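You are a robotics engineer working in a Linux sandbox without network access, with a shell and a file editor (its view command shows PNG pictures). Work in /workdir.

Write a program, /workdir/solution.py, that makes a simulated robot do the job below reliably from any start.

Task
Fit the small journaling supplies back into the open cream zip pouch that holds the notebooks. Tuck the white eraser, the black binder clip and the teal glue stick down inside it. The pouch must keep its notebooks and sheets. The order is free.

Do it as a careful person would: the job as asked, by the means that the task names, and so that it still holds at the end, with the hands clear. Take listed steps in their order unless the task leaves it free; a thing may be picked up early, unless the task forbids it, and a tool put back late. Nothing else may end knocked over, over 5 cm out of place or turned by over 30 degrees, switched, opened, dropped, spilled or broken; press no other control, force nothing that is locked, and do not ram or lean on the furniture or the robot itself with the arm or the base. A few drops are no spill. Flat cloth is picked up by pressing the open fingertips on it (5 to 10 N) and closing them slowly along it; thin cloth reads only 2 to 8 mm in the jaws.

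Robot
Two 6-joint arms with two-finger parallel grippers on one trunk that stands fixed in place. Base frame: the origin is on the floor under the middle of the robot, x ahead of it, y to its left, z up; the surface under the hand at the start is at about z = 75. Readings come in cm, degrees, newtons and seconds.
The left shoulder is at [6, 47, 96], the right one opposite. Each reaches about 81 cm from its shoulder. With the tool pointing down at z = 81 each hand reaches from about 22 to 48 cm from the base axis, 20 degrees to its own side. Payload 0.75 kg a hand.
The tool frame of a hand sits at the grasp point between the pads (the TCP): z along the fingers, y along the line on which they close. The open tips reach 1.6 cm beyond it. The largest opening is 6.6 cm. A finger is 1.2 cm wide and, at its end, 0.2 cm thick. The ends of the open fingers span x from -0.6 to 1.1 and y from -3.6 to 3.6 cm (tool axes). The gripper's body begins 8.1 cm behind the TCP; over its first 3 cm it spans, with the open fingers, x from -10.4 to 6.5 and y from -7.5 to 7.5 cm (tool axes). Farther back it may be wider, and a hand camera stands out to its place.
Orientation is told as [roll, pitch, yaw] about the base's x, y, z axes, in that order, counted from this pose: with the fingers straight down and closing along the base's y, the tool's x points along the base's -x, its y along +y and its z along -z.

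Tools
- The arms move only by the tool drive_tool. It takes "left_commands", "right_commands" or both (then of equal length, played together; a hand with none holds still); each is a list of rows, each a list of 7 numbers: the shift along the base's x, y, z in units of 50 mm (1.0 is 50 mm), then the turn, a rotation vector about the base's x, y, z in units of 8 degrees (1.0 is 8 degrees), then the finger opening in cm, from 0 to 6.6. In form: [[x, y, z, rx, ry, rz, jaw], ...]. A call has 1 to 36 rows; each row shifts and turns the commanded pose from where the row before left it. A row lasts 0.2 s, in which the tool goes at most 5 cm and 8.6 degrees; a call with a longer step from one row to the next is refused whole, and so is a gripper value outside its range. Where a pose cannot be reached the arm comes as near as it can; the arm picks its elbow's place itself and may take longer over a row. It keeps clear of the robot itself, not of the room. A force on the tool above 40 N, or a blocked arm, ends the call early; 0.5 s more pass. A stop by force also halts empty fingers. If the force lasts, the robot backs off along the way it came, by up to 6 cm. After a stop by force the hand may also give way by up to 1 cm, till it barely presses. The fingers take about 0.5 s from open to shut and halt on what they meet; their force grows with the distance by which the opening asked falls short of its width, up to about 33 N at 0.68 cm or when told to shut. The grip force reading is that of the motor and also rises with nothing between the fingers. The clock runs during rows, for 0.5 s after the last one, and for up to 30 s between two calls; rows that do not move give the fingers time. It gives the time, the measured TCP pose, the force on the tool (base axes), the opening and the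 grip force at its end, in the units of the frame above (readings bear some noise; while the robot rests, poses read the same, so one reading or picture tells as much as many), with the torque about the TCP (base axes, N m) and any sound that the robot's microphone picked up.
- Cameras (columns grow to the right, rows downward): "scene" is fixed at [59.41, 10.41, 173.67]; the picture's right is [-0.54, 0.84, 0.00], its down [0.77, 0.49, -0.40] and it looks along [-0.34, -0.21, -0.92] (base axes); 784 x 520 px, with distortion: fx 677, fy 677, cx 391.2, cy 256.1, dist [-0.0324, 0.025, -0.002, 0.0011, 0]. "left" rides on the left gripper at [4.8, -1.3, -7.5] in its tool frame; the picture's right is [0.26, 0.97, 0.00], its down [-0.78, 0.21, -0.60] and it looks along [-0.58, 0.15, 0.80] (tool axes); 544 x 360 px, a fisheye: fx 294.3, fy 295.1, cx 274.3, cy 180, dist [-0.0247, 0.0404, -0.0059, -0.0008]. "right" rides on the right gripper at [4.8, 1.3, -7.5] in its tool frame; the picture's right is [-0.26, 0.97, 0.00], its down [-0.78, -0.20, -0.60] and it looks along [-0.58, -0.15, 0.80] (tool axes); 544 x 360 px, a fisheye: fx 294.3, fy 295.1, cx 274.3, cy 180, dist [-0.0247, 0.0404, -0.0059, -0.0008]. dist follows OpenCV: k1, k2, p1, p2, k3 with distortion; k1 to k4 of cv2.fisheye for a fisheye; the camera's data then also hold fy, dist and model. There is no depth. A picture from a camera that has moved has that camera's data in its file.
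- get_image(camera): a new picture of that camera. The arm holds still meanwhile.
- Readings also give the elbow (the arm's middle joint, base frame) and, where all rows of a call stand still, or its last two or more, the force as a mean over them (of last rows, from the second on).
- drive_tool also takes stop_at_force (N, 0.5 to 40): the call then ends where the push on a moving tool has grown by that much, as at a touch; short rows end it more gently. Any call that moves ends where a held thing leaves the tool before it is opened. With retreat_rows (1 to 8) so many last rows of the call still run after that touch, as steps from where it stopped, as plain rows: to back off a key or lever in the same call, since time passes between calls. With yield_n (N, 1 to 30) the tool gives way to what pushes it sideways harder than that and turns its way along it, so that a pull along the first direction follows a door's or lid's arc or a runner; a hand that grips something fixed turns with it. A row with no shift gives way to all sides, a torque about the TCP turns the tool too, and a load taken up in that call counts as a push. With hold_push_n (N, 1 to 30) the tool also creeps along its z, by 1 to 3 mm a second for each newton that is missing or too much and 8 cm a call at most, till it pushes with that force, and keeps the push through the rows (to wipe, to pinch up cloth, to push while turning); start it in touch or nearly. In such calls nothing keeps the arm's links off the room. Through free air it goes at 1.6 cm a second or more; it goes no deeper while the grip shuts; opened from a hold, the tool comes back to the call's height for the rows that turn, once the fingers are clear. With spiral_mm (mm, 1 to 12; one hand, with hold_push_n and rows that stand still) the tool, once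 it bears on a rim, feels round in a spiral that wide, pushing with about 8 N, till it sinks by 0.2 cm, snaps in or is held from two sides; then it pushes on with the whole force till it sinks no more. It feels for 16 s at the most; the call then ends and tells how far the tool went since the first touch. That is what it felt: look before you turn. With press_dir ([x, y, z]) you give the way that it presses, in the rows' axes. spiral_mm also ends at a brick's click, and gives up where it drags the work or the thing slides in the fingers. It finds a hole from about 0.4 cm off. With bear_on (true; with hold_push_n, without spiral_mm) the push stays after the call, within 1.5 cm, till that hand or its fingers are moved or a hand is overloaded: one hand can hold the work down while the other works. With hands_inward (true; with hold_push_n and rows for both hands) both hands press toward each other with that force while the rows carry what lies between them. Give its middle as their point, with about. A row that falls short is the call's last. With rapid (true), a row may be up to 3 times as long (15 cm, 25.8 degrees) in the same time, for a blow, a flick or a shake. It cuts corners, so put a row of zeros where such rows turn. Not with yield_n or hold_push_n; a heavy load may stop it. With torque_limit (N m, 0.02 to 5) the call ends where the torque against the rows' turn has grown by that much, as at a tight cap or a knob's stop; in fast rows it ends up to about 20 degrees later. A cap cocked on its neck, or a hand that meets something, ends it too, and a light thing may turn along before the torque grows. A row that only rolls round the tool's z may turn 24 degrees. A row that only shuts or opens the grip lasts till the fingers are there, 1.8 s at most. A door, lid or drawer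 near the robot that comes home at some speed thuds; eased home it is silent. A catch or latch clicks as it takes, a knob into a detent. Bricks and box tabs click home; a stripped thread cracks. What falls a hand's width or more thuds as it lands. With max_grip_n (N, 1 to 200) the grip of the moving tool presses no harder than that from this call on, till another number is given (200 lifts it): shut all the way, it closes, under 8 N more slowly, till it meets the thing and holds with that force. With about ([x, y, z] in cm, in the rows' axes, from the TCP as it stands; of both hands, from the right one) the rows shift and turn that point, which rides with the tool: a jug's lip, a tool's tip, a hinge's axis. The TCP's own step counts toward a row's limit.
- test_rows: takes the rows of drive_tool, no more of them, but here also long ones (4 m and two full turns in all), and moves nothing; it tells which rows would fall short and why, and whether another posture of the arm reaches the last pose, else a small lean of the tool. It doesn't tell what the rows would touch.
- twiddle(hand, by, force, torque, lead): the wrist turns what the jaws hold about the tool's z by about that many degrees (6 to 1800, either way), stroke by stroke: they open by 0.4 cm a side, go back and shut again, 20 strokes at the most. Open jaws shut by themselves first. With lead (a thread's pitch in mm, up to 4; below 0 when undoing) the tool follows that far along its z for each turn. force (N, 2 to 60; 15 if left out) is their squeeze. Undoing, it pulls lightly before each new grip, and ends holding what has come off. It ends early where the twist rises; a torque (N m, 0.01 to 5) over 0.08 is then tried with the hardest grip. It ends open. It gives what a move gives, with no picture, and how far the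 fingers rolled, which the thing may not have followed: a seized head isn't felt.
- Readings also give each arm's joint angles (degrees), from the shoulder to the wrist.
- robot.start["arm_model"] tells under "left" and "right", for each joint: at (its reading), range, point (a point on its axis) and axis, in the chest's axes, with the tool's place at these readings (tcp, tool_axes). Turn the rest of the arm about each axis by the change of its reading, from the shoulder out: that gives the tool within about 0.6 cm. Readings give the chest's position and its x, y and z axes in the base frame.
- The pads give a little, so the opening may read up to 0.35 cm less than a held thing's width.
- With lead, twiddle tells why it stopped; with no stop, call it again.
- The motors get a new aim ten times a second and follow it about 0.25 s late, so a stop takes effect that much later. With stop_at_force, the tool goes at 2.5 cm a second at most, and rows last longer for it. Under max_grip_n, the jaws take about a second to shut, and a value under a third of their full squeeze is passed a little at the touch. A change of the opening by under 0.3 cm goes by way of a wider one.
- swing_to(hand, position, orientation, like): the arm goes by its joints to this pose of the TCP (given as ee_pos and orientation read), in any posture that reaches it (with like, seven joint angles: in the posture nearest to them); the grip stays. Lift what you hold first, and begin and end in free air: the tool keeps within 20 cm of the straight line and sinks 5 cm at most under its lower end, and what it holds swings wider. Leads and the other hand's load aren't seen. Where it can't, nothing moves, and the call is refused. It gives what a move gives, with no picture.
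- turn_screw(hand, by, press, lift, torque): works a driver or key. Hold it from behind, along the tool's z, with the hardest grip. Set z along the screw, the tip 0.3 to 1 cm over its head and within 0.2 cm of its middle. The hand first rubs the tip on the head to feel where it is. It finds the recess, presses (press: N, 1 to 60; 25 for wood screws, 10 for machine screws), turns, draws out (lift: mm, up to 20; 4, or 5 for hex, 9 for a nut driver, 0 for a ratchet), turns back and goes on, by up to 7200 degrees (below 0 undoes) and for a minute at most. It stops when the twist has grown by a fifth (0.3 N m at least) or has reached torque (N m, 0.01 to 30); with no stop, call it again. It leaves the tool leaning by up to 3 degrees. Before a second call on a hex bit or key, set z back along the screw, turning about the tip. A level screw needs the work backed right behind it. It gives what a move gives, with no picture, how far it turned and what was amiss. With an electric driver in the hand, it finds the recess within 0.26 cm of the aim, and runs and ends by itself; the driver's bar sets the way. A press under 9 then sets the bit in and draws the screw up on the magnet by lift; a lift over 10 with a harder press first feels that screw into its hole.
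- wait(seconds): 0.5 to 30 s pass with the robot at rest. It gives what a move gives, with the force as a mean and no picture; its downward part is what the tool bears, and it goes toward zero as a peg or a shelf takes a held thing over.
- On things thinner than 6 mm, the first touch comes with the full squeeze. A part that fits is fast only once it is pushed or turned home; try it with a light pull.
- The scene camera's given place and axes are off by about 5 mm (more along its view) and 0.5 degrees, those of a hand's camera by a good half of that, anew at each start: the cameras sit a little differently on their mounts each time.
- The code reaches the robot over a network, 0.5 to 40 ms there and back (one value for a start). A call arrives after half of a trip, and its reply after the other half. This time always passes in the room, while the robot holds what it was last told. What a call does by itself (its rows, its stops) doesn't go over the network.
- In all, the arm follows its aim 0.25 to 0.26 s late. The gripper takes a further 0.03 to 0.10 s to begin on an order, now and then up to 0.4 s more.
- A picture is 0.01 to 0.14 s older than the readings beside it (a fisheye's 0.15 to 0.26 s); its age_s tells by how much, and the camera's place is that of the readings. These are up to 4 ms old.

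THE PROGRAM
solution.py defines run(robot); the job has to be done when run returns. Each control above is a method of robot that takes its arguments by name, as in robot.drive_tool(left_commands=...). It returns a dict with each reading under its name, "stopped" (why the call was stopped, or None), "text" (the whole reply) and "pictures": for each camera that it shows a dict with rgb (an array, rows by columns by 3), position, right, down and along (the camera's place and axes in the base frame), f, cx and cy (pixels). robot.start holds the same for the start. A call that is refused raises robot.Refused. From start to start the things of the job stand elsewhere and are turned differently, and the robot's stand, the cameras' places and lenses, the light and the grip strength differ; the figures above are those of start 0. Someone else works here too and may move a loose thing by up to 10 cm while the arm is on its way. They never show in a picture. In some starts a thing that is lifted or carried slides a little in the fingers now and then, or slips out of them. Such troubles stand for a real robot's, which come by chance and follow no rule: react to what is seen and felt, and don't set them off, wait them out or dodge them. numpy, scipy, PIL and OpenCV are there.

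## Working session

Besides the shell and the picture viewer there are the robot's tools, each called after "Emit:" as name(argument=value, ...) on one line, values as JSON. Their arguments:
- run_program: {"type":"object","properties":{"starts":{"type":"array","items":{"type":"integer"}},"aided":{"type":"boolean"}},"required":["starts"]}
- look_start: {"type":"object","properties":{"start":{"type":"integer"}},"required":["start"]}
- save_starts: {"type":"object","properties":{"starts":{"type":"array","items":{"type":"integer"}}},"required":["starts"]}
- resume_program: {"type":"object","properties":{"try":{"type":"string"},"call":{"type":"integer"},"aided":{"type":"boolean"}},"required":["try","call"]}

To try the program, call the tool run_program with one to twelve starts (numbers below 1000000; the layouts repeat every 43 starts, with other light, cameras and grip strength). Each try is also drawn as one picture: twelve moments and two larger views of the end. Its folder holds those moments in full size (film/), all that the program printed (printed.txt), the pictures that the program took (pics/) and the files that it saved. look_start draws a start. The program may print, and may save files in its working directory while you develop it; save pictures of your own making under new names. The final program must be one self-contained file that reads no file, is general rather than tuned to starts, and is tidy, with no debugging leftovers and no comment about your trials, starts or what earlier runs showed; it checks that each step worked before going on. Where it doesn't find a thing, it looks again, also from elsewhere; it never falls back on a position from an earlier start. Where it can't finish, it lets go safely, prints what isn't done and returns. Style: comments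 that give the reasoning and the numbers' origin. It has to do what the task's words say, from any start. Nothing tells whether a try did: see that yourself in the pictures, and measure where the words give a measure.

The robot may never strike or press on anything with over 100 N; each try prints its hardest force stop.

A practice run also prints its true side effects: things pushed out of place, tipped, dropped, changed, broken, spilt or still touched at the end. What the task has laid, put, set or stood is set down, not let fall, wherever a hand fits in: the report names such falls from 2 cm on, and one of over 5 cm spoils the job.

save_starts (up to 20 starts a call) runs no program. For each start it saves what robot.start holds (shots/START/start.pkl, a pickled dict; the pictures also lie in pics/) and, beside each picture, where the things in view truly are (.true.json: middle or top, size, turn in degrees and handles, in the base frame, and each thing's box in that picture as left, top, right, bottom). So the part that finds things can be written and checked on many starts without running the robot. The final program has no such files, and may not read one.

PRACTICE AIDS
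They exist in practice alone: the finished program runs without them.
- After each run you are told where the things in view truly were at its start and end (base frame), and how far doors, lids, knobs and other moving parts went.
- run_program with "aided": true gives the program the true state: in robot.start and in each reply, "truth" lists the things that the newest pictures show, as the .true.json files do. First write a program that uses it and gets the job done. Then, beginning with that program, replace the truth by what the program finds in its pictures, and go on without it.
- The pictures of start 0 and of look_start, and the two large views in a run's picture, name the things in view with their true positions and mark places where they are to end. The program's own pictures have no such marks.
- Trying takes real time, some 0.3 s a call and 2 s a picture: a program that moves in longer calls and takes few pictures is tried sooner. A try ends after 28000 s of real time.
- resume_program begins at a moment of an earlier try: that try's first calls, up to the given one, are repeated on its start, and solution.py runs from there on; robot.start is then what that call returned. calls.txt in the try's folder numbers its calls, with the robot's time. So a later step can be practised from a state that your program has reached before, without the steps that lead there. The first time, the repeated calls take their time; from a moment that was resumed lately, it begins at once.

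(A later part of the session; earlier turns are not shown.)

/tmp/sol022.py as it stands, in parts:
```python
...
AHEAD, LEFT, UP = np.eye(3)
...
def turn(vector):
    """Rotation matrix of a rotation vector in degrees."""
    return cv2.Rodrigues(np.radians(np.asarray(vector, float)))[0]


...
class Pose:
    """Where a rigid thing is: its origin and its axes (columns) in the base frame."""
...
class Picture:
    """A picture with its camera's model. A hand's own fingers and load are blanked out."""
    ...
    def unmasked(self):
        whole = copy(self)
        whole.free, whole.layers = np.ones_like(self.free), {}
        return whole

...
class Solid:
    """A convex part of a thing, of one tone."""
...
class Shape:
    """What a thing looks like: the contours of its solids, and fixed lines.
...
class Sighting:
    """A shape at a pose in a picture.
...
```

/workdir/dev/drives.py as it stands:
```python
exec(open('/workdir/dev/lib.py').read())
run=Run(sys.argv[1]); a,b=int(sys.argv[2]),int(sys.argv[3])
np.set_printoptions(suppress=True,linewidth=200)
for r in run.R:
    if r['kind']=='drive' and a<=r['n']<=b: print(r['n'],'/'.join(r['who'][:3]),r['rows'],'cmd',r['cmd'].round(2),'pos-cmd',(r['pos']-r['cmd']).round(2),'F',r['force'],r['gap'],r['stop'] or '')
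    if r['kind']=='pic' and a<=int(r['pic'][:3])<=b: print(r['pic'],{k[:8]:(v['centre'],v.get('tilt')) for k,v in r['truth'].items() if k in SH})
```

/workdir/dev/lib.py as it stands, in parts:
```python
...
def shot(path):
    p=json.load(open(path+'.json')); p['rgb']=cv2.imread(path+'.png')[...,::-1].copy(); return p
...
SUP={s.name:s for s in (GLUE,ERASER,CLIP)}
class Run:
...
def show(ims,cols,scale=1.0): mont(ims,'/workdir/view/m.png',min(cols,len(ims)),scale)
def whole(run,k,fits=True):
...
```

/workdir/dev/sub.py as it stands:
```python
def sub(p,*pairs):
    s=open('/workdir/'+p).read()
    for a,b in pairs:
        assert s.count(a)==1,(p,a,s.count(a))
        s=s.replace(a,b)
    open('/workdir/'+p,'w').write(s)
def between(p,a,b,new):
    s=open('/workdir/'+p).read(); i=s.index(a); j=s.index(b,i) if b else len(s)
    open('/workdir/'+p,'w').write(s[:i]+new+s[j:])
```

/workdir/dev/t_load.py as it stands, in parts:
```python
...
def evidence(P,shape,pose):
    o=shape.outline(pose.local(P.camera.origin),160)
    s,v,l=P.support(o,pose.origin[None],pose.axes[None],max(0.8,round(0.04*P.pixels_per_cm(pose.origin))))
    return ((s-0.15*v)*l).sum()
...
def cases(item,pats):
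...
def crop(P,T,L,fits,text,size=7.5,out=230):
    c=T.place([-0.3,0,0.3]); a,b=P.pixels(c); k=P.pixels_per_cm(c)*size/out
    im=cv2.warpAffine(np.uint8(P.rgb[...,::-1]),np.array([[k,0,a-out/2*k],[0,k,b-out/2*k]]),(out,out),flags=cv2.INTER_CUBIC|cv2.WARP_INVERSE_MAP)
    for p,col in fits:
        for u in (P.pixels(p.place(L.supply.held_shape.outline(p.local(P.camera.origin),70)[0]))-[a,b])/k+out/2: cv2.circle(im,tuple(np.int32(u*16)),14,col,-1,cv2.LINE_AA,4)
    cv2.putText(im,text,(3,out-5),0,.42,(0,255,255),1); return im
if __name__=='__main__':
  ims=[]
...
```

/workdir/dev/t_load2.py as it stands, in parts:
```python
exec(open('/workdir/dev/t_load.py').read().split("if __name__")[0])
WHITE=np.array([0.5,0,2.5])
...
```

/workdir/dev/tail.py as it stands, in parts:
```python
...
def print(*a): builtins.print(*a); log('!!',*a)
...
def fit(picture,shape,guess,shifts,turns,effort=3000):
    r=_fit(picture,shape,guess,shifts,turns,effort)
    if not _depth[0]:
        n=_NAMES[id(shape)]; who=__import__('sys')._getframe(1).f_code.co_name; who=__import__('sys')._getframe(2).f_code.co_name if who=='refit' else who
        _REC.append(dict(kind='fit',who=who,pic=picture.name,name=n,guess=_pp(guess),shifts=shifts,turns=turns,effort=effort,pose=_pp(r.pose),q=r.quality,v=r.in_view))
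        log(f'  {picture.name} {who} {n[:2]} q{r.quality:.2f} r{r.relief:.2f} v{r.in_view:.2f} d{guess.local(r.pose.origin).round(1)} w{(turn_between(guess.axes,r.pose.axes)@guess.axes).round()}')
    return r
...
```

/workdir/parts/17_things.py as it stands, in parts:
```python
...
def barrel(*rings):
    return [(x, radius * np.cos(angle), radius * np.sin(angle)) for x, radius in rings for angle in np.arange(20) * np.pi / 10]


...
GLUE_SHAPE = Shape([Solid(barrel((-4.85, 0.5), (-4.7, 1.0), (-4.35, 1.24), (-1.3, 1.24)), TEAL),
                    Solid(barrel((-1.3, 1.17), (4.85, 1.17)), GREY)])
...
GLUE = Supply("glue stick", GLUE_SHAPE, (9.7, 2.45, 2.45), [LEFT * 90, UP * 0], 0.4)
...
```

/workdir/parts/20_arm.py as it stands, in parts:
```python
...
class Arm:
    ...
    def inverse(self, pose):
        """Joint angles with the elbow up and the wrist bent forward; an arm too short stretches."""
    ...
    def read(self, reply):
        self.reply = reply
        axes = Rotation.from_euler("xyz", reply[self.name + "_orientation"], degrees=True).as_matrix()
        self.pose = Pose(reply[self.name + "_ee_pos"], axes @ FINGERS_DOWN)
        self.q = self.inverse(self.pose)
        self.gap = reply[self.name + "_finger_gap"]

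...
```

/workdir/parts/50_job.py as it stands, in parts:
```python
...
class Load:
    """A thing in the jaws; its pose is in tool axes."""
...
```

View /workdir/view/m.png

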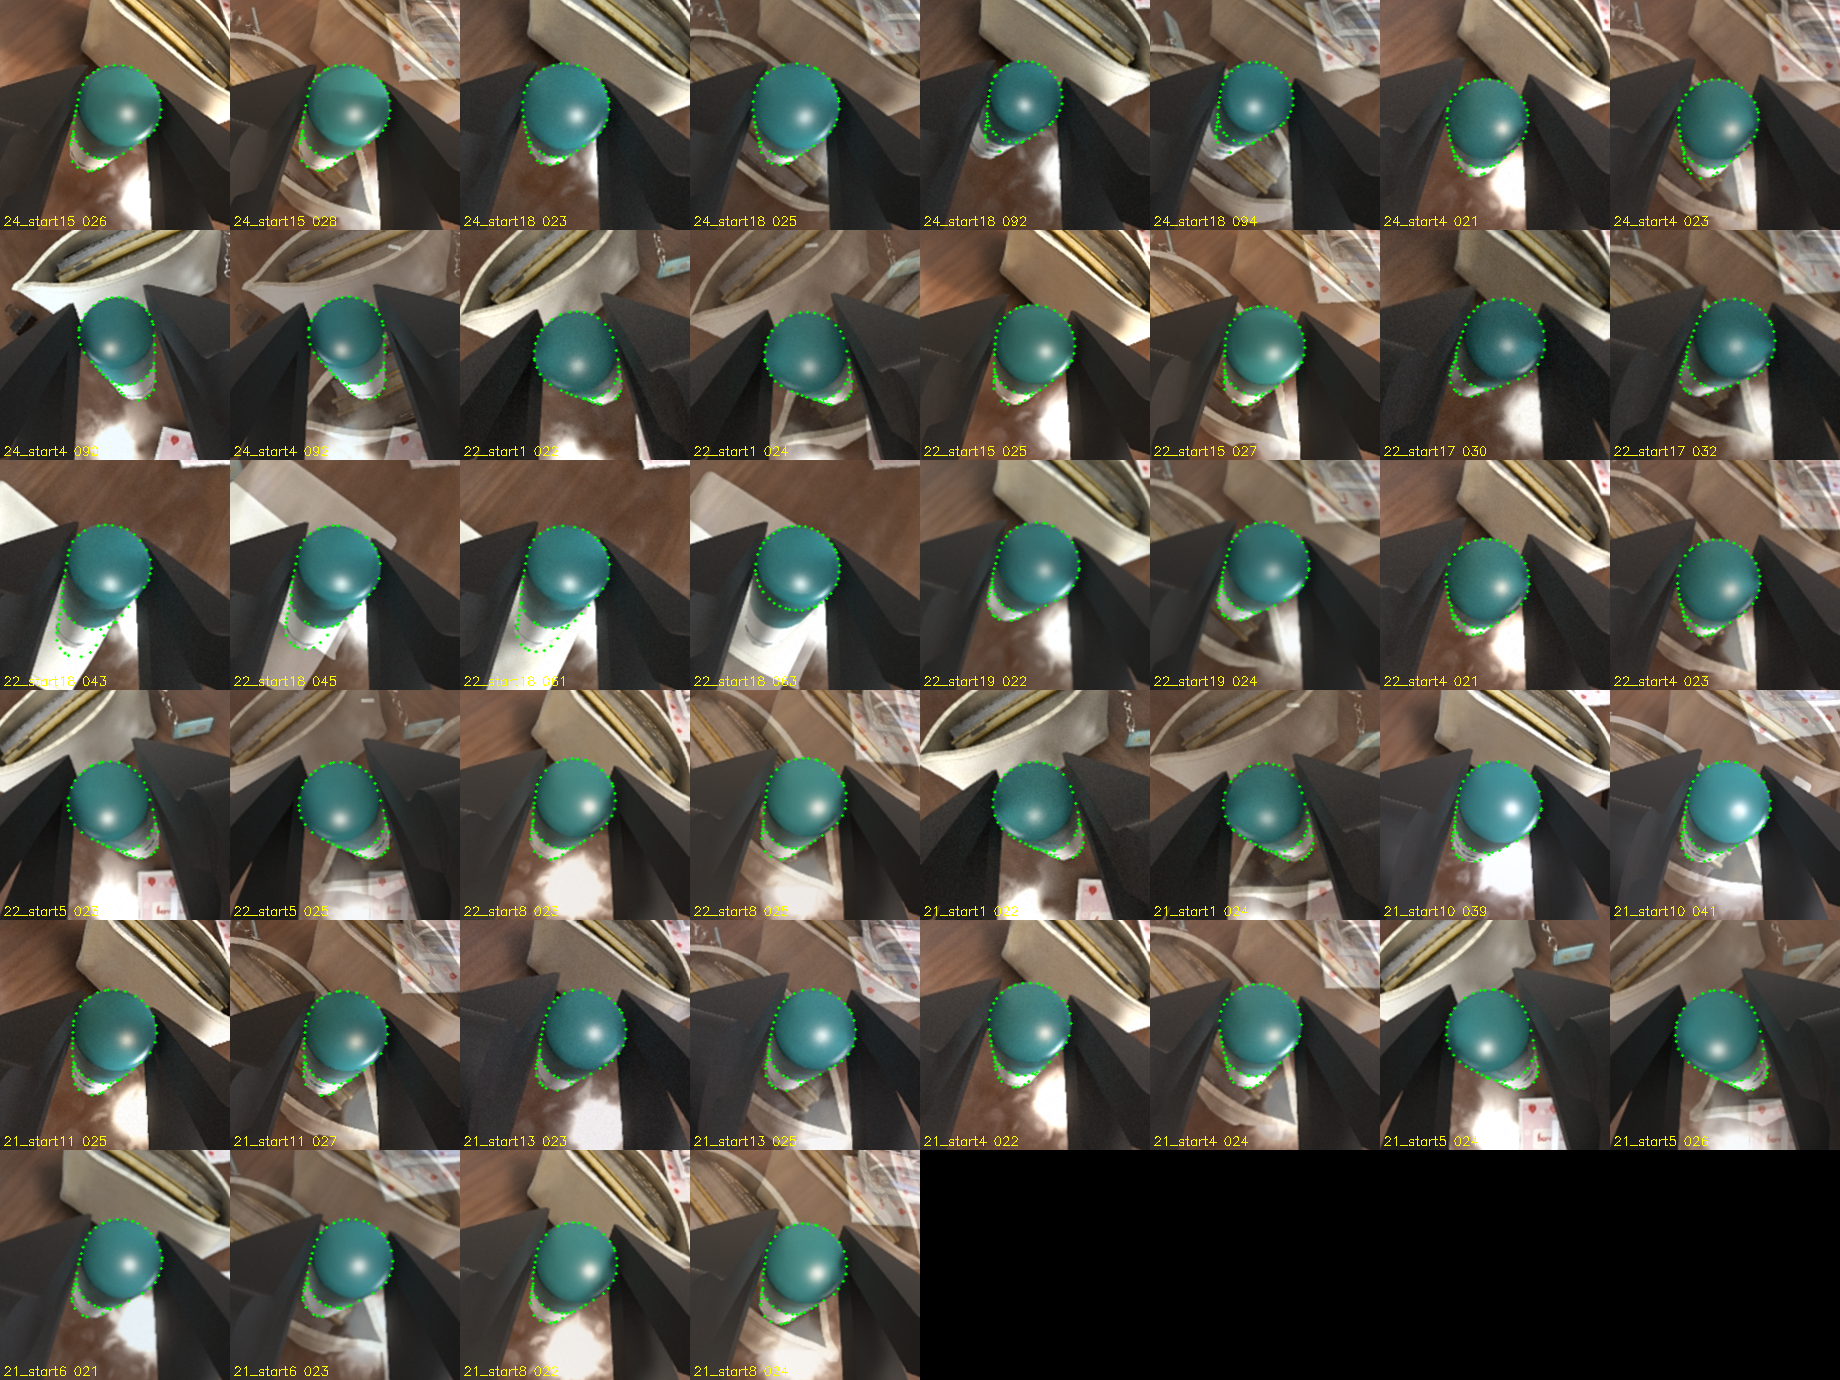

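```bash
cd /workdir && grep -n "" runs/024_start18/log.txt | sed -n 30,52p | cut -c1-170; cat > /tmp/a.py <<'E'
exec(open('/workdir/dev/t_load.py').read().split("if __name__")[0])
WHITE=np.array([0.5,0,2.5])
GLUE.held_shape=Shape([GLUE_SHAPE.solids[0],Solid(barrel((-1.3, 1.17), (4.85, 1.17)), WHITE)])
run=Run('024_start18'); ims=[]
ks=list(run.pics); i=ks.index('090_left')
for k in ks[i-2:i]: ims.append(cv2.resize(whole(run,k)[:,92:452],(450,450)))
r=run.pics['092_left']; L=Load(GLUE,Pose(*r['load'][1])); P=Picture(shot(r['path'])); T=Pose(*r['tool']); a=T.axes.T
ims.append(crop(P,T,L,[],'raw',6,450))
for s in (0,8,16):
  for lean in (-8,0,8):
    ax=np.cross(L.down,LEFT)
    g=T@Pose(np.zeros(3),turn(LEFT*s+ax*lean))@L.pose
    seen=fit(P,GLUE.held_shape,g,a*[[.4],[.2],[.4]],a*[[2],[3],[2]],2000); N=Load(GLUE,T.inverse()@seen.pose)
    t=f"{s} {lean} e{evidence(P,GLUE.held_shape,seen.pose)*100:.0f} q{seen.quality:.2f} {N.foot} t{N.tilt:.0f}"; print(t)
    ims.append(crop(P,T,L,[(seen.pose,(0,255,0))],t,6,450))
show(ims,4)
E
python /tmp/a.py
```

```text
30:   gone True 1.39
31:  END gl[-18.3   4.1  76.3] t90 [74.8, 77.7] | er[-37.2  13.1  75.6] t0 [75.0, 76.2] | bi[-23.2 -17.9  75.8] t0 [75.0, 76.7] [62.2, -0.5, 80.8]
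32:  071_scene find_pouch ca q0.52 r0.00 v1.00 d[-0.1 -0.1 -0. ] w[-0.  0.  1.]
33:!! glue stick: its cap does not show in the pouch
34:== glue stick t=90.1
35:  073_scene find_pouch ca q0.52 r0.00 v1.00 d[ 0.1 -0.   0. ] w[-0.  0. -0.]
36:  073_scene cand gl 0.56/0.72@[45  5]* true [44.5, 6.0, 76.3] 58.0
37:  076_left cand gl 0.66/0.78@[44  3]* true [44.5, 6.0, 76.3] 58.0
38:  076_left cand er  
39:  076_left cand bi  
40:  073_scene sharpened gl q0.55 r0.72 v1.00 d[-0.1  2.2  0. ] w[ 0.  0. -4.]
41:  located [45.2  5.3 76.2] -28
42:take left hd-14 tilt38 open6.2 cost7.0 comfort28 q[ 58.  39. 100. -67.  28. 101.]
43:  079_left take gl q0.66 r0.76 v1.00 d[-2.2 -0.7  0.1] w[0. 2. 1.]
44:  081_left take gl q0.64 r0.71 v1.00 d[ 0.   0.4 -0.2] w[-0. -1. -0.]
45:  083_left take gl q0.55 r0.18 v1.00 d[0.1 0.3 0.1] w[ 0. -1. -0.]
46:  taken gap 2.45 foot[-7.1 -0.   6. ] tilt52
47:  090_left sight_pouch ca q0.56 r0.00 v0.67 d[ 0.2 -0.   0.9] w[0. 1. 2.]
48:  092_left sight_pouch ca q0.50 r0.00 v1.00 d[ 0.3 -0.1  0.8] w[-2. -1.  1.]
49:  094_left check_load gl q0.53 r0.34 v1.00 d[ 0.5 -0.4 -0.8] w[-0.  6.  0.]
50:  094_left sight_pouch ca q0.47 r0.00 v0.29 d[-1.2  0.3 -0.7] w[-0.  1.  2.]
51:tuck left q[ 37.  47.  43.  29.  45. 142.] tilt45 foot[-6.6 -0.4  7.3]
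52:   believed centre[-2.9 -0.5 93.7] foot[-2.6 -0.9 88.8] | gl[-2.8 -0.6 93.4] t12 [88.4, 98.4] kr-2.7 gr-1.5 ye-0.1
0 -8 e330 q0.59 [-7.1 -1.3  6.4] t52
0 0 e316 q0.59 [-7.1 -1.2  6.5] t52
0 8 e134 q0.33 [-6.9  0.5  6.5] t50
8 -8 e331 q0.60 [-7.  -1.2  6.4] t52
8 0 e196 q0.46 [-6.4 -0.1  7.1] t45
8 8 e185 q0.48 [-5.9  0.7  7.6] t41
16 -8 e222 q0.56 [-4.6 -0.9  9.3] t28
16 0 e181 q0.54 [-5.4 -0.1  8.4] t36
16 8 e185 q0.54 [-5.2  1.1  8.2] t35
```

View /workdir/view/m.png

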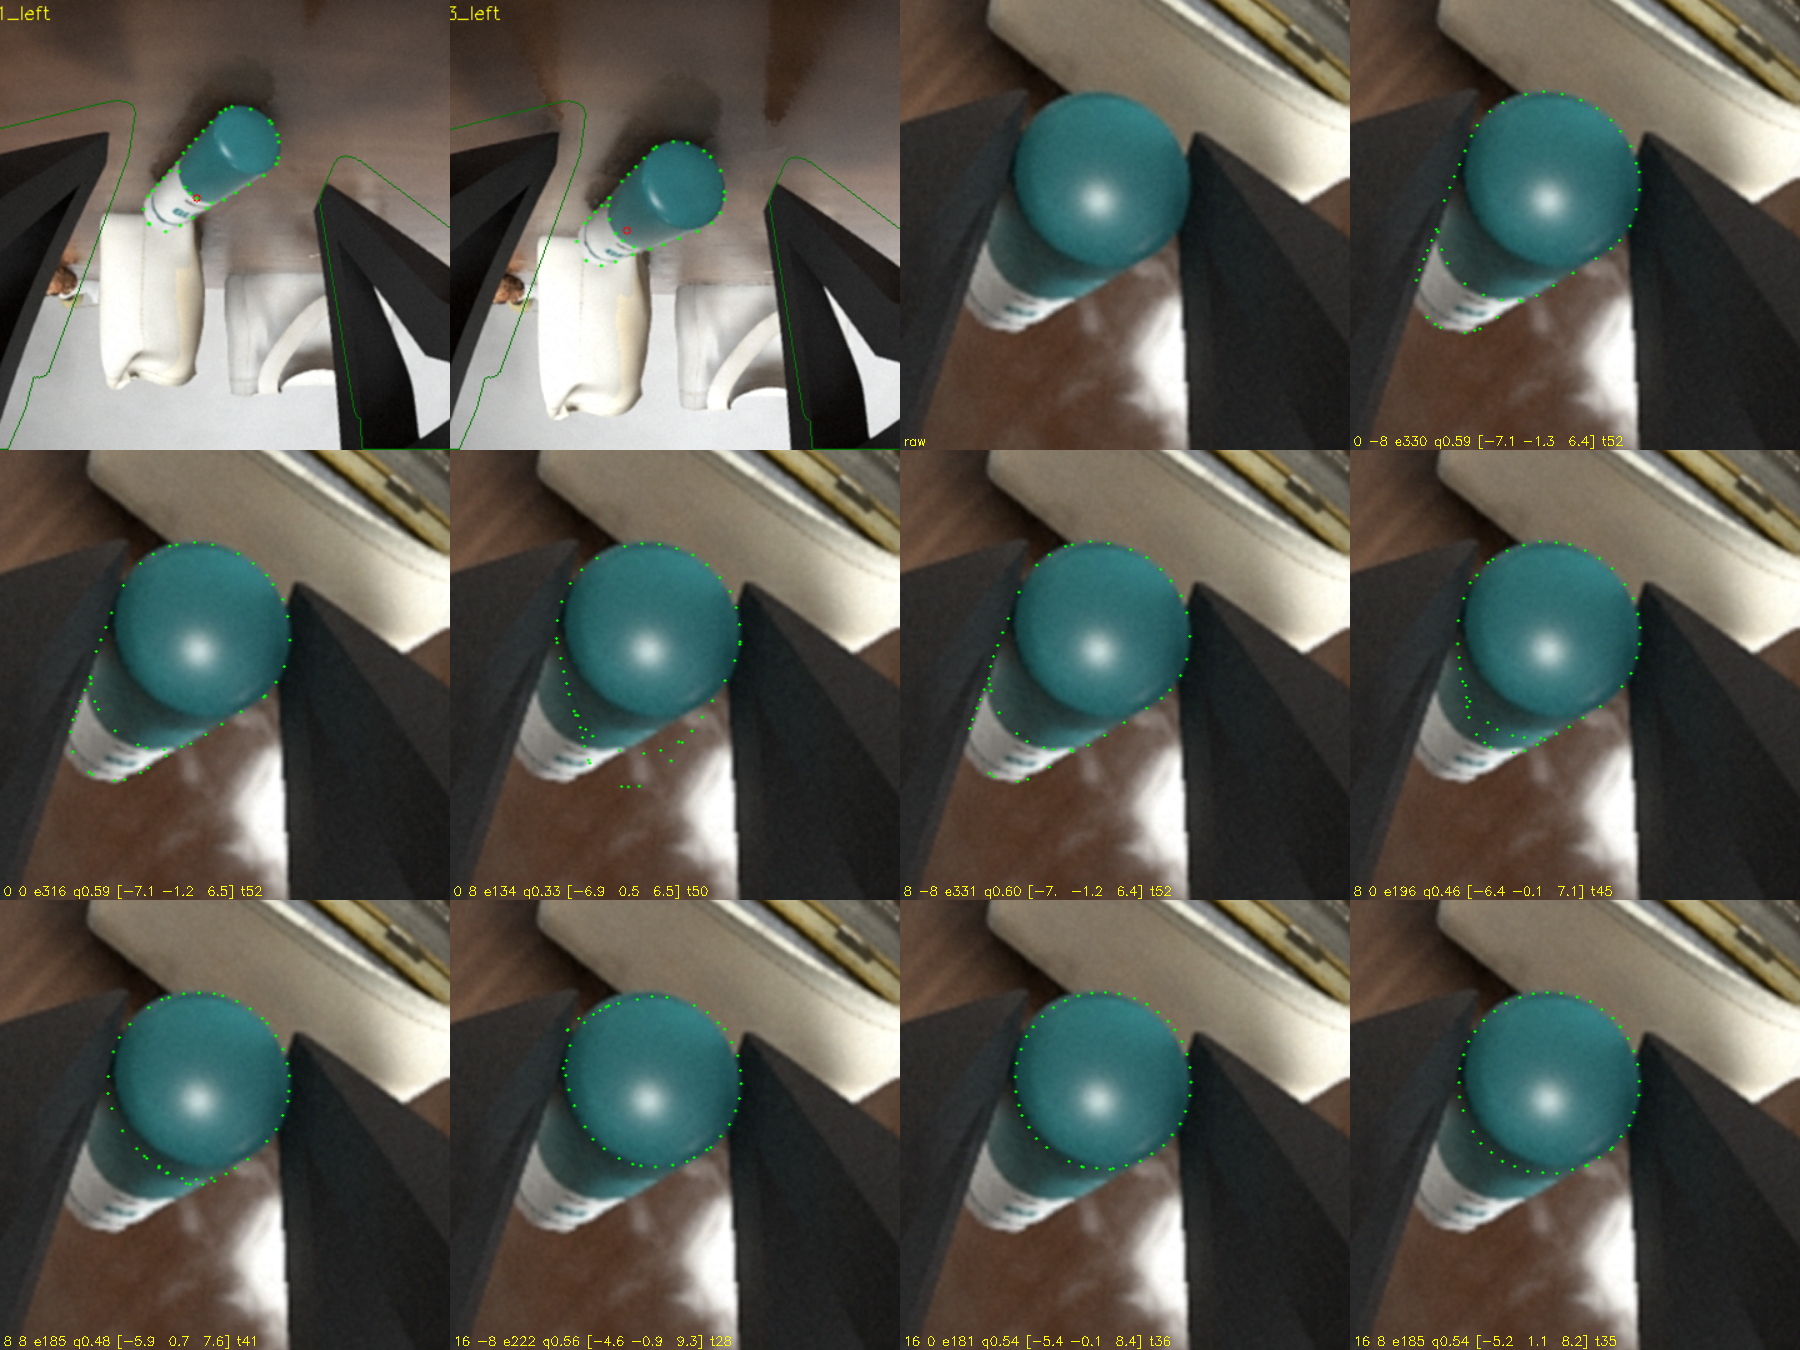

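```bash
cd /workdir && python dev/drives.py 024_start15 80 90 | cut -c1-150;  python dev/drives.py 024_start15 166 174 | cut -c1-150; python dev/drives.py 024_start18 24 30 | cut -c1-150; grep STOP runs/024*/log.txt | cut -c1-600
cat > dev/t_load2.py <<'E'
exec(open('/workdir/dev/t_load.py').read().split("if __name__")[0])
WHITE=np.array([0.5,0,2.5])
GLUE.held_shape=Shape([GLUE_SHAPE.solids[0],Solid(barrel((-1.3, 1.17), (4.85, 1.17)), WHITE)])
def new(P,T,L):
    a=T.axes.T; out=[]
    for s,lean in product((0,-10,10),(0,-8,8)):
        g=T@Pose(np.zeros(3),turn(LEFT*s+np.cross(L.down,LEFT)*lean))@L.pose
        seen=fit(P,L.supply.held_shape,g,a*[[.4],[.2],[.4]],a*[[2],[3],[2]],1500)
        out.append((evidence(P,L.supply.held_shape,seen.pose),s,seen))
    return sorted(out,key=lambda o:-o[0])
ims=[]
for run,g in cases(sys.argv[1],sys.argv[2:]):
    if len(g)<2: continue
    r=run.pics[g[0]]; L=Load(SUP[r['load'][0]],Pose(*r['load'][1])); line=f"{run.name[1:]:12} {L.foot} t{L.tilt:.0f} "
    A,B=(Picture(shot(run.pics[k]['path'])) for k in g[-2:]); M=B.unmasked(); M.rgb=(A.rgb+B.rgb)/2
    for P,k in ((A,g[-2]),(M,g[-1])):
        T=Pose(*run.pics[k]['tool']); o=new(P,T,L); N=Load(L.supply,T.inverse()@o[0][2].pose)
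        line+=f"| {N.foot} t{N.tilt:.0f} q{o[0][2].quality:.2f} "+' '.join(f"{e*100:.0f}" for e,_,_ in o[:3])
        ims.append(crop(P,T,L,[(o[0][2].pose,(0,255,0))],run.name[1:]+' '+k[:3]))
    print(line,'| last q%.2f'%Sighting(B,L.supply.held_shape,o[0][2].pose,np.zeros(0)).quality,'true tilt',run.pics[k]['truth'].get(L.supply.name,{}).get('tilt'))
show(ims,8)
E
time OMP_NUM_THREADS=1 python dev/t_load2.py er 024 022 021
```

```text
080_right {'glue sti': ([54.4, 0.7, 80.9], 1), 'canvas z': ([62.5, -0.7, 80.7], None), 'eraser': ([34.3, -6.3, 75.6], 0), 'binder c': ([37.8, -26.5, 7
81 follow/line/g 4 cmd [ 35.71 -11.19  79.89] pos-cmd [-0.42 -0.36  0.28] F [-8.5 -8.8  7.3] 6.0 
082_right {'glue sti': ([54.4, 0.7, 80.9], 1), 'canvas z': ([62.5, -0.7, 80.7], None), 'eraser': ([34.3, -6.3, 75.6], 0), 'binder c': ([37.8, -26.5, 7
83 follow/line/g 8 cmd [36.   -9.58 77.68] pos-cmd [-0.38 -0.42  0.22] F [-6.2 -7.2  6.9] 6.0 
084_right {'glue sti': ([54.4, 0.7, 80.9], 1), 'canvas z': ([62.5, -0.7, 80.7], None), 'eraser': ([34.3, -6.3, 75.6], 0), 'binder c': ([37.8, -26.5, 7
85 follow/line/g 3 cmd [35.99 -9.59 76.97] pos-cmd [-0.33 -0.37  0.61] F [ -7.4 -10.5  13.4] 6.03 
86 <genexpr>/set_jaws/take 1 cmd [35.99 -9.59 76.97] pos-cmd [-0.61 -0.17  0.52] F [ 2.4 -0.9 -1.5] 2.58 stopped in row 1 (right hand): the force on t
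87 <genexpr>/set_jaws/take 1 cmd [35.38 -9.76 77.49] pos-cmd [0.01 0.03 0.02] F [2.1 2.7 0.2] 2.1 
88 follow/line/g 4 cmd [35.22 -9.8  81.15] pos-cmd [-0.07 -0.18 -1.09] F [  8.3   7.7 -10. ] 2.1 
89 follow/line/g 8 cmd [35.37 -9.73 93.79] pos-cmd [-0.02 -0.01 -1.52] F [  1.2   2.9 -10.6] 2.1 
90 follow/swing/travel 28 cmd [57.23 -9.09 95.71] pos-cmd [-0.14  0.28 -0.13] F [-17.6  -7.3   1. ] 2.07 
166_right {'glue sti': ([54.4, 0.1, 80.9], 7), 'canvas z': ([62.5, -0.9, 80.6], None), 'eraser': ([62.7, -3.8, 79.7], 93), 'binder c': ([37.8, -26.5, 
167 follow/line/g 7 cmd [ 39.63 -28.44  76.64] pos-cmd [0.23 0.28 0.92] F [ 2.9 -1.   5.3] 6.6 
168_right {'glue sti': ([54.4, 0.1, 80.9], 7), 'canvas z': ([62.5, -0.9, 80.6], None), 'eraser': ([62.7, -3.8, 79.7], 93), 'binder c': ([37.8, -26.5, 
169 follow/line/g 2 cmd [ 39.85 -28.82  76.7 ] pos-cmd [-0.12  0.45  0.7 ] F [-11.8  -1.3   3.6] 6.6 
170 follow/line/g 3 cmd [ 40.06 -28.8   75.97] pos-cmd [-0.3   0.37  1.37] F [-14.   -6.   24.4] 6.6 
171 <genexpr>/set_jaws/take 1 cmd [ 40.06 -28.8   75.97] pos-cmd [-0.13  0.46  1.43] F [ 4.9  2.5 -0.4] 5.79 stopped in row 1 (right hand): the force 
172 <genexpr>/set_jaws/take 1 cmd [ 39.93 -28.34  77.4 ] pos-cmd [-0.05 -0.03 -0.01] F [ 0.7  1.5 -0.9] 3.09 
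173 follow/line/g 4 cmd [ 39.74 -28.38  80.92] pos-cmd [-0.28 -0.16 -0.89] F [ 12.4   3.  -11. ] 3.09 
174 follow/line/g 8 cmd [ 39.93 -28.37  93.85] pos-cmd [-0.17 -0.12 -1.11] F [ 1.3  1.3 -9.9] 3.09 
24 follow/line/g 12 cmd [ 58.53  -0.19 101.5 ] pos-cmd [ 0.26  0.05 -3.02] F [ 30.9 -21.7   2.9] 2.28 
025_left {'glue sti': ([58.7, -0.2, 93.4], 4), 'canvas z': ([62.1, -0.5, 80.8], None), 'eraser': ([27.0, 17.4, 75.6], 0), 'binder c': ([36.7, -15.1, 7
26 follow/line/g 4 cmd [ 57.75   0.09 101.42] pos-cmd [ 0.85 -0.12 -2.67] F [-25.6  18.6  -4.9] 2.28 stopped in row 2 (left hand): the force on the to
27 follow/line/g 5 cmd [57.    0.31 99.6 ] pos-cmd [ 0.32 -0.03 -2.92] F [ 29.9 -20.9   1. ] 2.28 
28 follow/line/g 6 cmd [ 56.14   0.71 101.22] pos-cmd [ 0.27 -0.16 -2.74] F [ 27.9 -20.6   0.1] 2.28 
29 follow/line/g 4 cmd [ 55.46   1.08 100.99] pos-cmd [ 0.26 -0.2  -2.65] F [ 26.5 -18.8   0.2] 2.28 
30 follow/line/g 4 cmd [ 54.69   1.37 100.85] pos-cmd [ 0.23 -0.14 -2.55] F [ 24.5 -17.2   0. ] 2.28 
runs/024_start15/log.txt:STOP 86 stopped in row 1 (right hand): the force on the tool passed its limit at 40 N (the readings are from after the stop); the commanded pose is now the measured one
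runs/024_start15/log.txt:STOP 171 stopped in row 1 (right hand): the force on the tool passed its limit at 40 N (the readings are from after the stop); the commanded pose is now the measured one
runs/024_start18/log.txt:STOP 26 stopped in row 2 (left hand): the force on the tool passed its limit at 40 N (the readings are from after the stop); the commanded pose is now the measured one
24_start15   [-3.8 -0.   4.3] t51 | [-2.9  0.1  4.4] t54 q0.43 224 203 143| [-2.9  0.1  4.4] t54 q0.48 275 268 266 | last q0.36 true tilt 96
24_start4    [-3.9 -0.   4.3] t52 | [-4.1 -0.   4.5] t53 q0.54 288 287 286| [-4.1 -0.   4.4] t53 q0.59 334 332 331 | last q0.55 true tilt 85
22_start1    [-3.8  0.   4.6] t52 | [-4.  -0.1  4.9] t53 q0.57 298 296 293| [-3.9 -0.1  4.9] t52 q0.62 350 349 338 | last q0.60 true tilt 93
22_start15   [-4.  -0.   4.9] t52 | [-3.6  0.1  5.6] t48 q0.37 155 148 106| [-3.6  0.1  5.6] t43 q0.43 186 171 146 | last q0.46 true tilt 93
22_start17   [-4.  -0.   4.7] t53 | [-4.3 -0.3  5.4] t55 q0.47 224 224 197| [-4.3 -0.3  5.3] t54 q0.54 271 269 267 | last q0.55 true tilt 86
22_start19   [-3.9 -0.   4.9] t52 | [-4.2  0.   5.2] t52 q0.50 217 214 213| [-4.7  0.1  5.3] t56 q0.50 233 218 212 | last q0.49 true tilt 91
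22_start5    [-3.5 -0.   4.7] t53 | [-3.8 -0.2  5.7] t49 q0.53 269 268 263| [-3.7 -0.2  5.6] t49 q0.58 304 300 248 | last q0.57 true tilt 89
22_start8    [-4.  -0.   4.8] t52 | [-4.7  0.3  5.7] t53 q0.51 254 245 230| [-4.6  0.3  5.6] t53 q0.53 269 260 253 | last q0.51 true tilt 87
21_start10   [-3.9 -0.   4.7] t53 | [-4.2 -0.2  5.3] t53 q0.58 311 309 300| [-4.2 -0.2  5.2] t53 q0.57 321 321 315 | last q0.53 true tilt 88
21_start11   [-3.7  0.   4.7] t52 | [-4.2 -0.2  5.6] t55 q0.57 289 261 260| [-4.1 -0.2  5.5] t54 q0.62 324 322 316 | last q0.62 true tilt 92
21_start13   [-3.8 -0.   4.7] t52 | [-3.9  0.1  5.7] t48 q0.54 279 278 276| [-4.   0.1  5.7] t48 q0.55 283 281 277 | last q0.52 true tilt 94
21_start5    [-4.1 -0.   4.8] t52 | [-4.  -0.2  5.4] t48 q0.49 225 220 211| [-4.2 -0.2  5.6] t48 q0.55 270 269 221 | last q0.52 true tilt 90
21_start6    [-3.8 -0.   4.8] t53 | [-4.1 -0.3  5.2] t54 q0.53 288 285 281| [-3.9 -0.3  5.1] t53 q0.56 311 311 310 | last q0.52 true tilt 85
real	0m17.905s
user	0m17.802s
sys	0m0.084s
```

View /workdir/view/m.png

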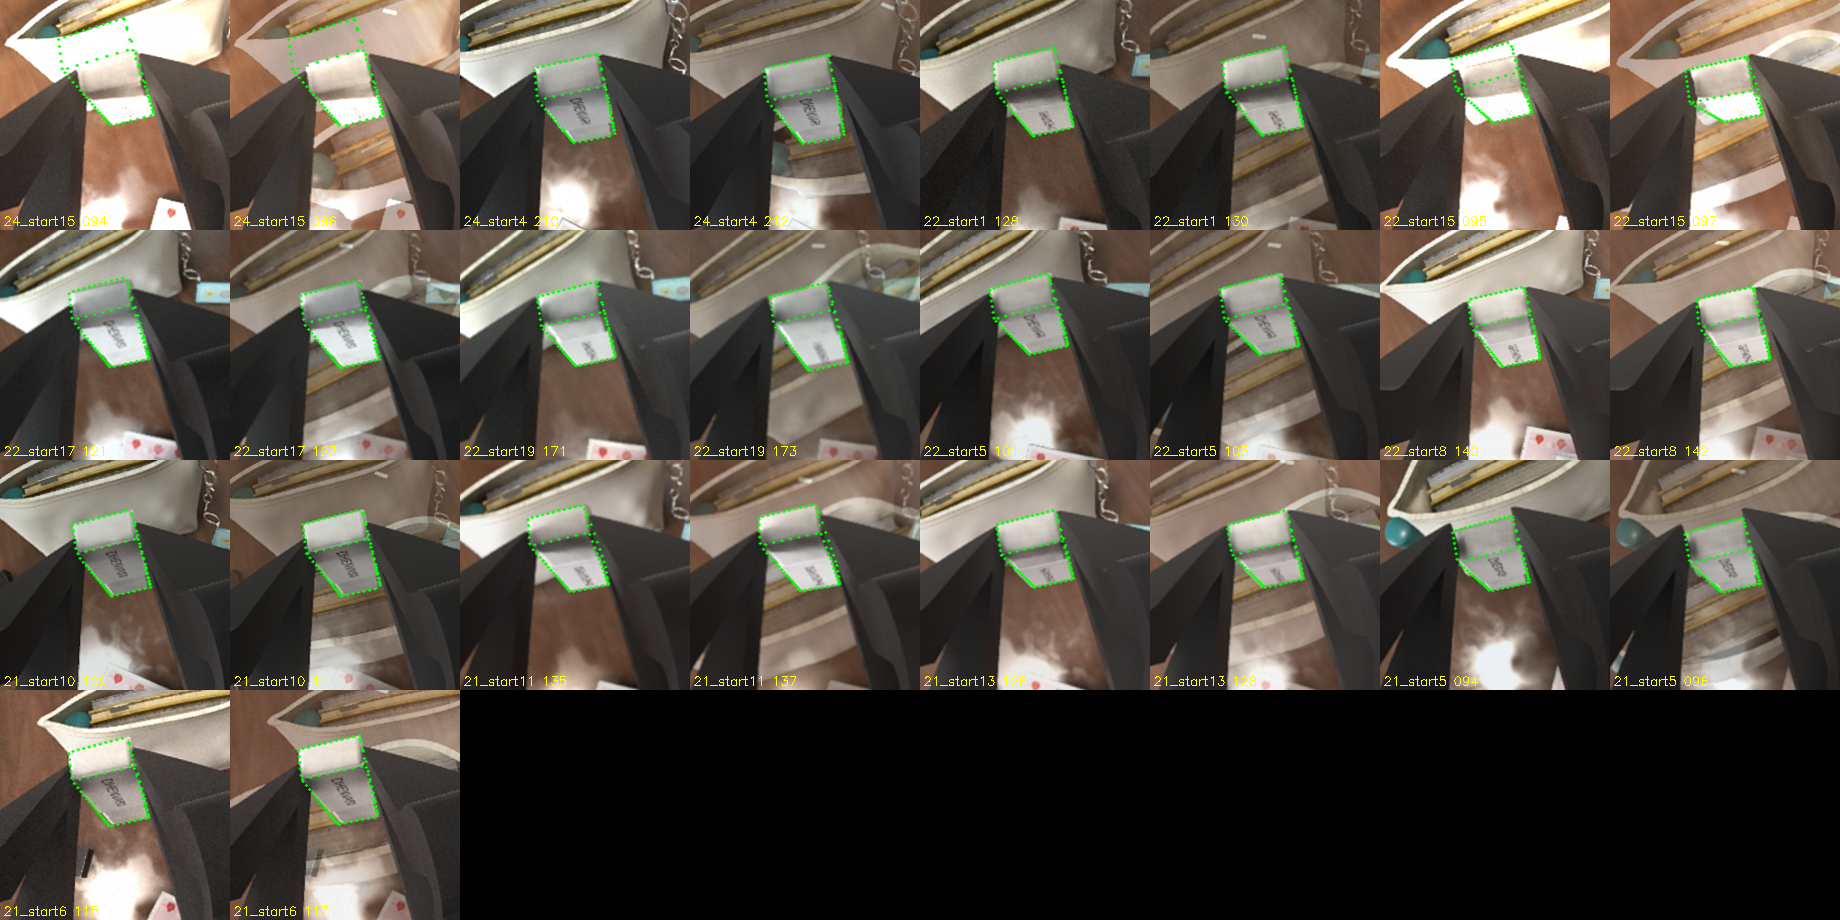

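```bash
cd /workdir && python - <<'E'
exec(open('/workdir/dev/sub.py').read())
sub('dev/t_load2.py',("out.append((evidence(P,L.supply.held_shape,seen.pose),s,seen))","out.append((evidence(P,L.supply.held_shape,seen.pose)/(seen.quality-0.15)*(seen.quality-0.7*L.supply.quality),s,seen))"),
("for P,k in ((A,g[-2]),(M,g[-1])):","for P,k in ((B,g[-1]),(M,g[-1])):"))
E
(OMP_NUM_THREADS=1 python dev/t_load2.py gl 024 022 > /tmp/gl.txt; OMP_NUM_THREADS=1 python dev/t_load2.py er 024 022 021 > /tmp/er.txt; OMP_NUM_THREADS=1 python dev/t_load2.py bi 024 022 021 >/tmp/bi.txt); cat /tmp/gl.txt /tmp/er.txt /tmp/bi.txt
```

```text
24_start15   [-6.4 -0.   5.6] t50 | [-6.5 -0.1  5.5] t50 q0.60 253 248 230| [-6.5 -0.1  5.5] t50 q0.60 252 250 206 | last q0.60 true tilt 3
24_start18   [-6.4 -0.   5.5] t49 | [-6.3  0.   5.5] t49 q0.63 258 250 223| [-6.3  0.   5.5] t49 q0.64 258 257 220 | last q0.63 true tilt 4
24_start18   [-7.1 -0.   6. ] t52 | [-7.1 -1.2  6.3] t52 q0.58 218 206 205| [-7.1 -1.2  6.4] t52 q0.59 226 225 219 | last q0.58 true tilt 12
24_start4    [-6.9  0.   5.5] t51 | [-7.2  0.5  5.5] t51 q0.61 229 226 226| [-7.1  0.4  5.4] t51 q0.63 240 231 201 | last q0.62 true tilt 4
24_start4    [-7.2  0.   6. ] t52 | [-7.1 -0.4  6.2] t52 q0.62 234 234 205| [-7.1 -0.3  6.2] t52 q0.64 246 243 177 | last q0.62 true tilt 3
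22_start1    [-6.9 -0.   5.4] t50 | [-6.9 -0.   5.4] t50 q0.65 252 216 205| [-7.   0.   5.4] t50 q0.66 261 236 215 | last q0.65 true tilt 4
22_start15   [-6.8  0.   5.8] t50 | [-6.9  0.3  5.6] t50 q0.64 250 247 241| [-7.   0.3  5.6] t50 q0.63 245 244 241 | last q0.63 true tilt 1
22_start17   [-6.6 -0.   5.6] t50 | [-6.5 -0.2  5.7] t49 q0.60 236 220 171| [-6.5 -0.2  5.7] t49 q0.59 235 231 186 | last q0.60 true tilt 6
22_start18   [-6.7 -0.   5.5] t50 | [-7.3 -0.6  4.3] t59 q0.52 208 208 207| [-7.6 -1.1  4. ] t62 q0.54 215 151 140 | last q0.51 true tilt 14
22_start18   [-6.5 -0.1  5.4] t50 | [-7.6 -1.1  4. ] t62 q0.55 216 190 165| [-7.6 -1.1  4. ] t62 q0.54 210 192 151 | last q0.54 true tilt 13
22_start19   [-6.4 -0.   5.8] t50 | [-6.3 -0.2  5.9] t49 q0.63 257 251 236| [-6.3 -0.2  5.8] t49 q0.63 260 259 248 | last q0.64 true tilt 3
22_start4    [-6.9 -0.   5.4] t50 | [-7.   0.2  5.4] t50 q0.59 213 212 207| [-7.   0.2  5.4] t51 q0.60 219 215 213 | last q0.59 true tilt 3
22_start5    [-6.8  0.   5.6] t50 | [-6.7  0.   5.7] t50 q0.67 285 277 275| [-6.7  0.   5.7] t50 q0.65 274 267 243 | last q0.66 true tilt 2
22_start8    [-6.7 -0.   5.8] t50 | [-6.7 -0.   5.8] t50 q0.56 200 188 171| [-6.9 -0.   5.8] t51 q0.59 225 222 203 | last q0.55 true tilt 6
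24_start15   [-3.8 -0.   4.3] t51 | [-3.9 -0.2  5.8] t47 q0.60 151 146 115| [-3.8 -0.1  5.7] t47 q0.63 165 135 131 | last q0.63 true tilt 96
24_start4    [-3.9 -0.   4.3] t52 | [-4.2 -0.   4.4] t54 q0.55 174 167 150| [-4.1 -0.   4.4] t53 q0.59 191 190 190 | last q0.55 true tilt 85
22_start1    [-3.8  0.   4.6] t52 | [-3.9 -0.   4.8] t52 q0.61 210 201 197| [-3.9 -0.1  4.9] t52 q0.62 212 210 199 | last q0.60 true tilt 93
22_start15   [-4.  -0.   4.9] t52 | [-3.6  0.1  5.8] t43 q0.53 105 89 74| [-3.6  0.1  5.6] t43 q0.43 62 47 46 | last q0.46 true tilt 93
22_start17   [-4.  -0.   4.7] t53 | [-4.3 -0.3  5.2] t55 q0.54 147 142 140| [-4.3 -0.3  5.3] t54 q0.54 141 139 137 | last q0.55 true tilt 86
22_start19   [-3.9 -0.   4.9] t52 | [-4.6  0.   5.2] t56 q0.52 126 123 116| [-4.7  0.1  5.3] t56 q0.50 110 100 97 | last q0.49 true tilt 91
22_start5    [-3.5 -0.   4.7] t53 | [-3.7 -0.2  5.6] t49 q0.57 171 169 126| [-3.7 -0.2  5.6] t49 q0.58 172 168 130 | last q0.57 true tilt 89
22_start8    [-4.  -0.   4.8] t52 | [-4.7  0.3  5.6] t53 q0.56 138 136 120| [-4.7  0.1  5.7] t53 q0.62 153 153 136 | last q0.58 true tilt 87
21_start10   [-3.9 -0.   4.7] t53 | [-4.1 -0.2  5.1] t53 q0.57 157 156 150| [-4.2 -0.2  5.2] t53 q0.58 181 180 178 | last q0.54 true tilt 88
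21_start11   [-3.7  0.   4.7] t52 | [-4.2 -0.2  5.5] t55 q0.61 198 198 175| [-4.1 -0.2  5.5] t54 q0.62 196 192 186 | last q0.62 true tilt 92
21_start13   [-3.8 -0.   4.7] t52 | [-4.   0.1  5.6] t48 q0.53 137 133 128| [-4.  -0.1  5.8] t48 q0.63 161 153 153 | last q0.54 true tilt 94
21_start5    [-4.1 -0.   4.8] t52 | [-4.1 -0.2  5.5] t48 q0.53 140 138 123| [-4.2 -0.2  5.6] t48 q0.55 144 143 110 | last q0.52 true tilt 90
21_start6    [-3.8 -0.   4.8] t53 | [-3.9 -0.3  5.1] t52 q0.52 146 146 141| [-3.9 -0.3  5. ] t53 q0.56 170 169 168 | last q0.51 true tilt 85
24_start15   [-3.3  0.   4. ] t52 | [-2.7  0.1  5.2] t41 q0.47 194 191 185| [-3.1  0.1  4. ] t52 q0.47 222 203 202 | last q0.42 true tilt 78
24_start4    [-3.3 -0.   3.6] t52 | [-3.  -0.1  3.7] t50 q0.46 226 215 212| [-3.  -0.1  3.8] t50 q0.50 256 247 238 | last q0.46 true tilt 83
22_start1    [-3.1 -0.   4.1] t50 | [-2.2  0.   4.9] t37 q0.48 212 191 187| [-2.4  0.1  4.9] t39 q0.52 243 230 227 | last q0.45 true tilt 84
22_start17   [-3.3  0.   4. ] t52 | [-2.3 -0.8  5.3] t33 q0.63 317 279 243| [-2.3 -0.1  5.4] t32 q0.64 344 332 307 | last q0.61 true tilt 86
22_start18   [-2.9  0.   3.9] t51 | [-2.8 -0.   3.9] t50 q0.58 318 302 298| [-2.8 -0.   3.8] t51 q0.60 336 302 300 | last q0.58 true tilt 85
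22_start19   [-3.1  0.   4.2] t49 | [-2.8 -0.4  4.3] t48 q0.50 266 249 246| [-2.8 -0.4  4.2] t48 q0.52 286 275 273 | last q0.49 true tilt 81
22_start4    [-3.4 -0.   3.9] t52 | [-2.9 -0.2  4.2] t48 q0.47 229 228 208| [-2.9 -0.3  4.1] t48 q0.46 221 218 215 | last q0.45 true tilt 87
22_start5    [-3.3  0.   4.1] t51 | [-3.1 -0.6  4.2] t49 q0.51 250 245 221| [-3.2 -0.7  4.3] t49 q0.46 210 203 198 | last q0.50 true tilt 78
22_start8    [-3.  -0.   4.2] t50 | [-2.9  0.4  4.2] t49 q0.57 305 302 292| [-2.9  0.7  4.2] t50 q0.51 291 284 280 | last q0.53 true tilt 81
21_start1    [-3.   0.   4.1] t50 | [-2.4 -0.1  5.5] t39 q0.53 239 230 229| [-2.9  0.2  4.4] t50 q0.48 226 223 219 | last q0.46 true tilt 83
21_start10   [-3.4 -0.   3.8] t52 | [-3.7 -0.1  4.1] t54 q0.46 210 203 194| [-2.9  0.1  4.4] t45 q0.45 196 188 177 | last q0.24 true tilt 84
21_start11   [-3.3 -0.   4. ] t52 | [-2.9 -0.1  4.1] t49 q0.50 267 245 239| [-2.9 -0.   4.2] t48 q0.44 217 201 197 | last q0.49 true tilt 83
21_start13   [-3.2 -0.   4.2] t50 | [-3.1  0.7  5.2] t46 q0.49 230 225 211| [-3.1  0.7  5.3] t45 q0.48 221 216 214 | last q0.47 true tilt 85
21_start5    [-3.1 -0.   4.1] t51 | [-2.9 -0.8  4.6] t46 q0.52 244 240 232| [-2.9 -0.9  4.6] t46 q0.54 258 251 227 | last q0.52 true tilt 82
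21_start6    [-3.2  0.   4.3] t52 | [-3.6  0.6  4.4] t53 q0.43 198 185 182| [-2.2  0.1  5.7] t31 q0.52 225 217 169 | last q0.40 true tilt 84
```

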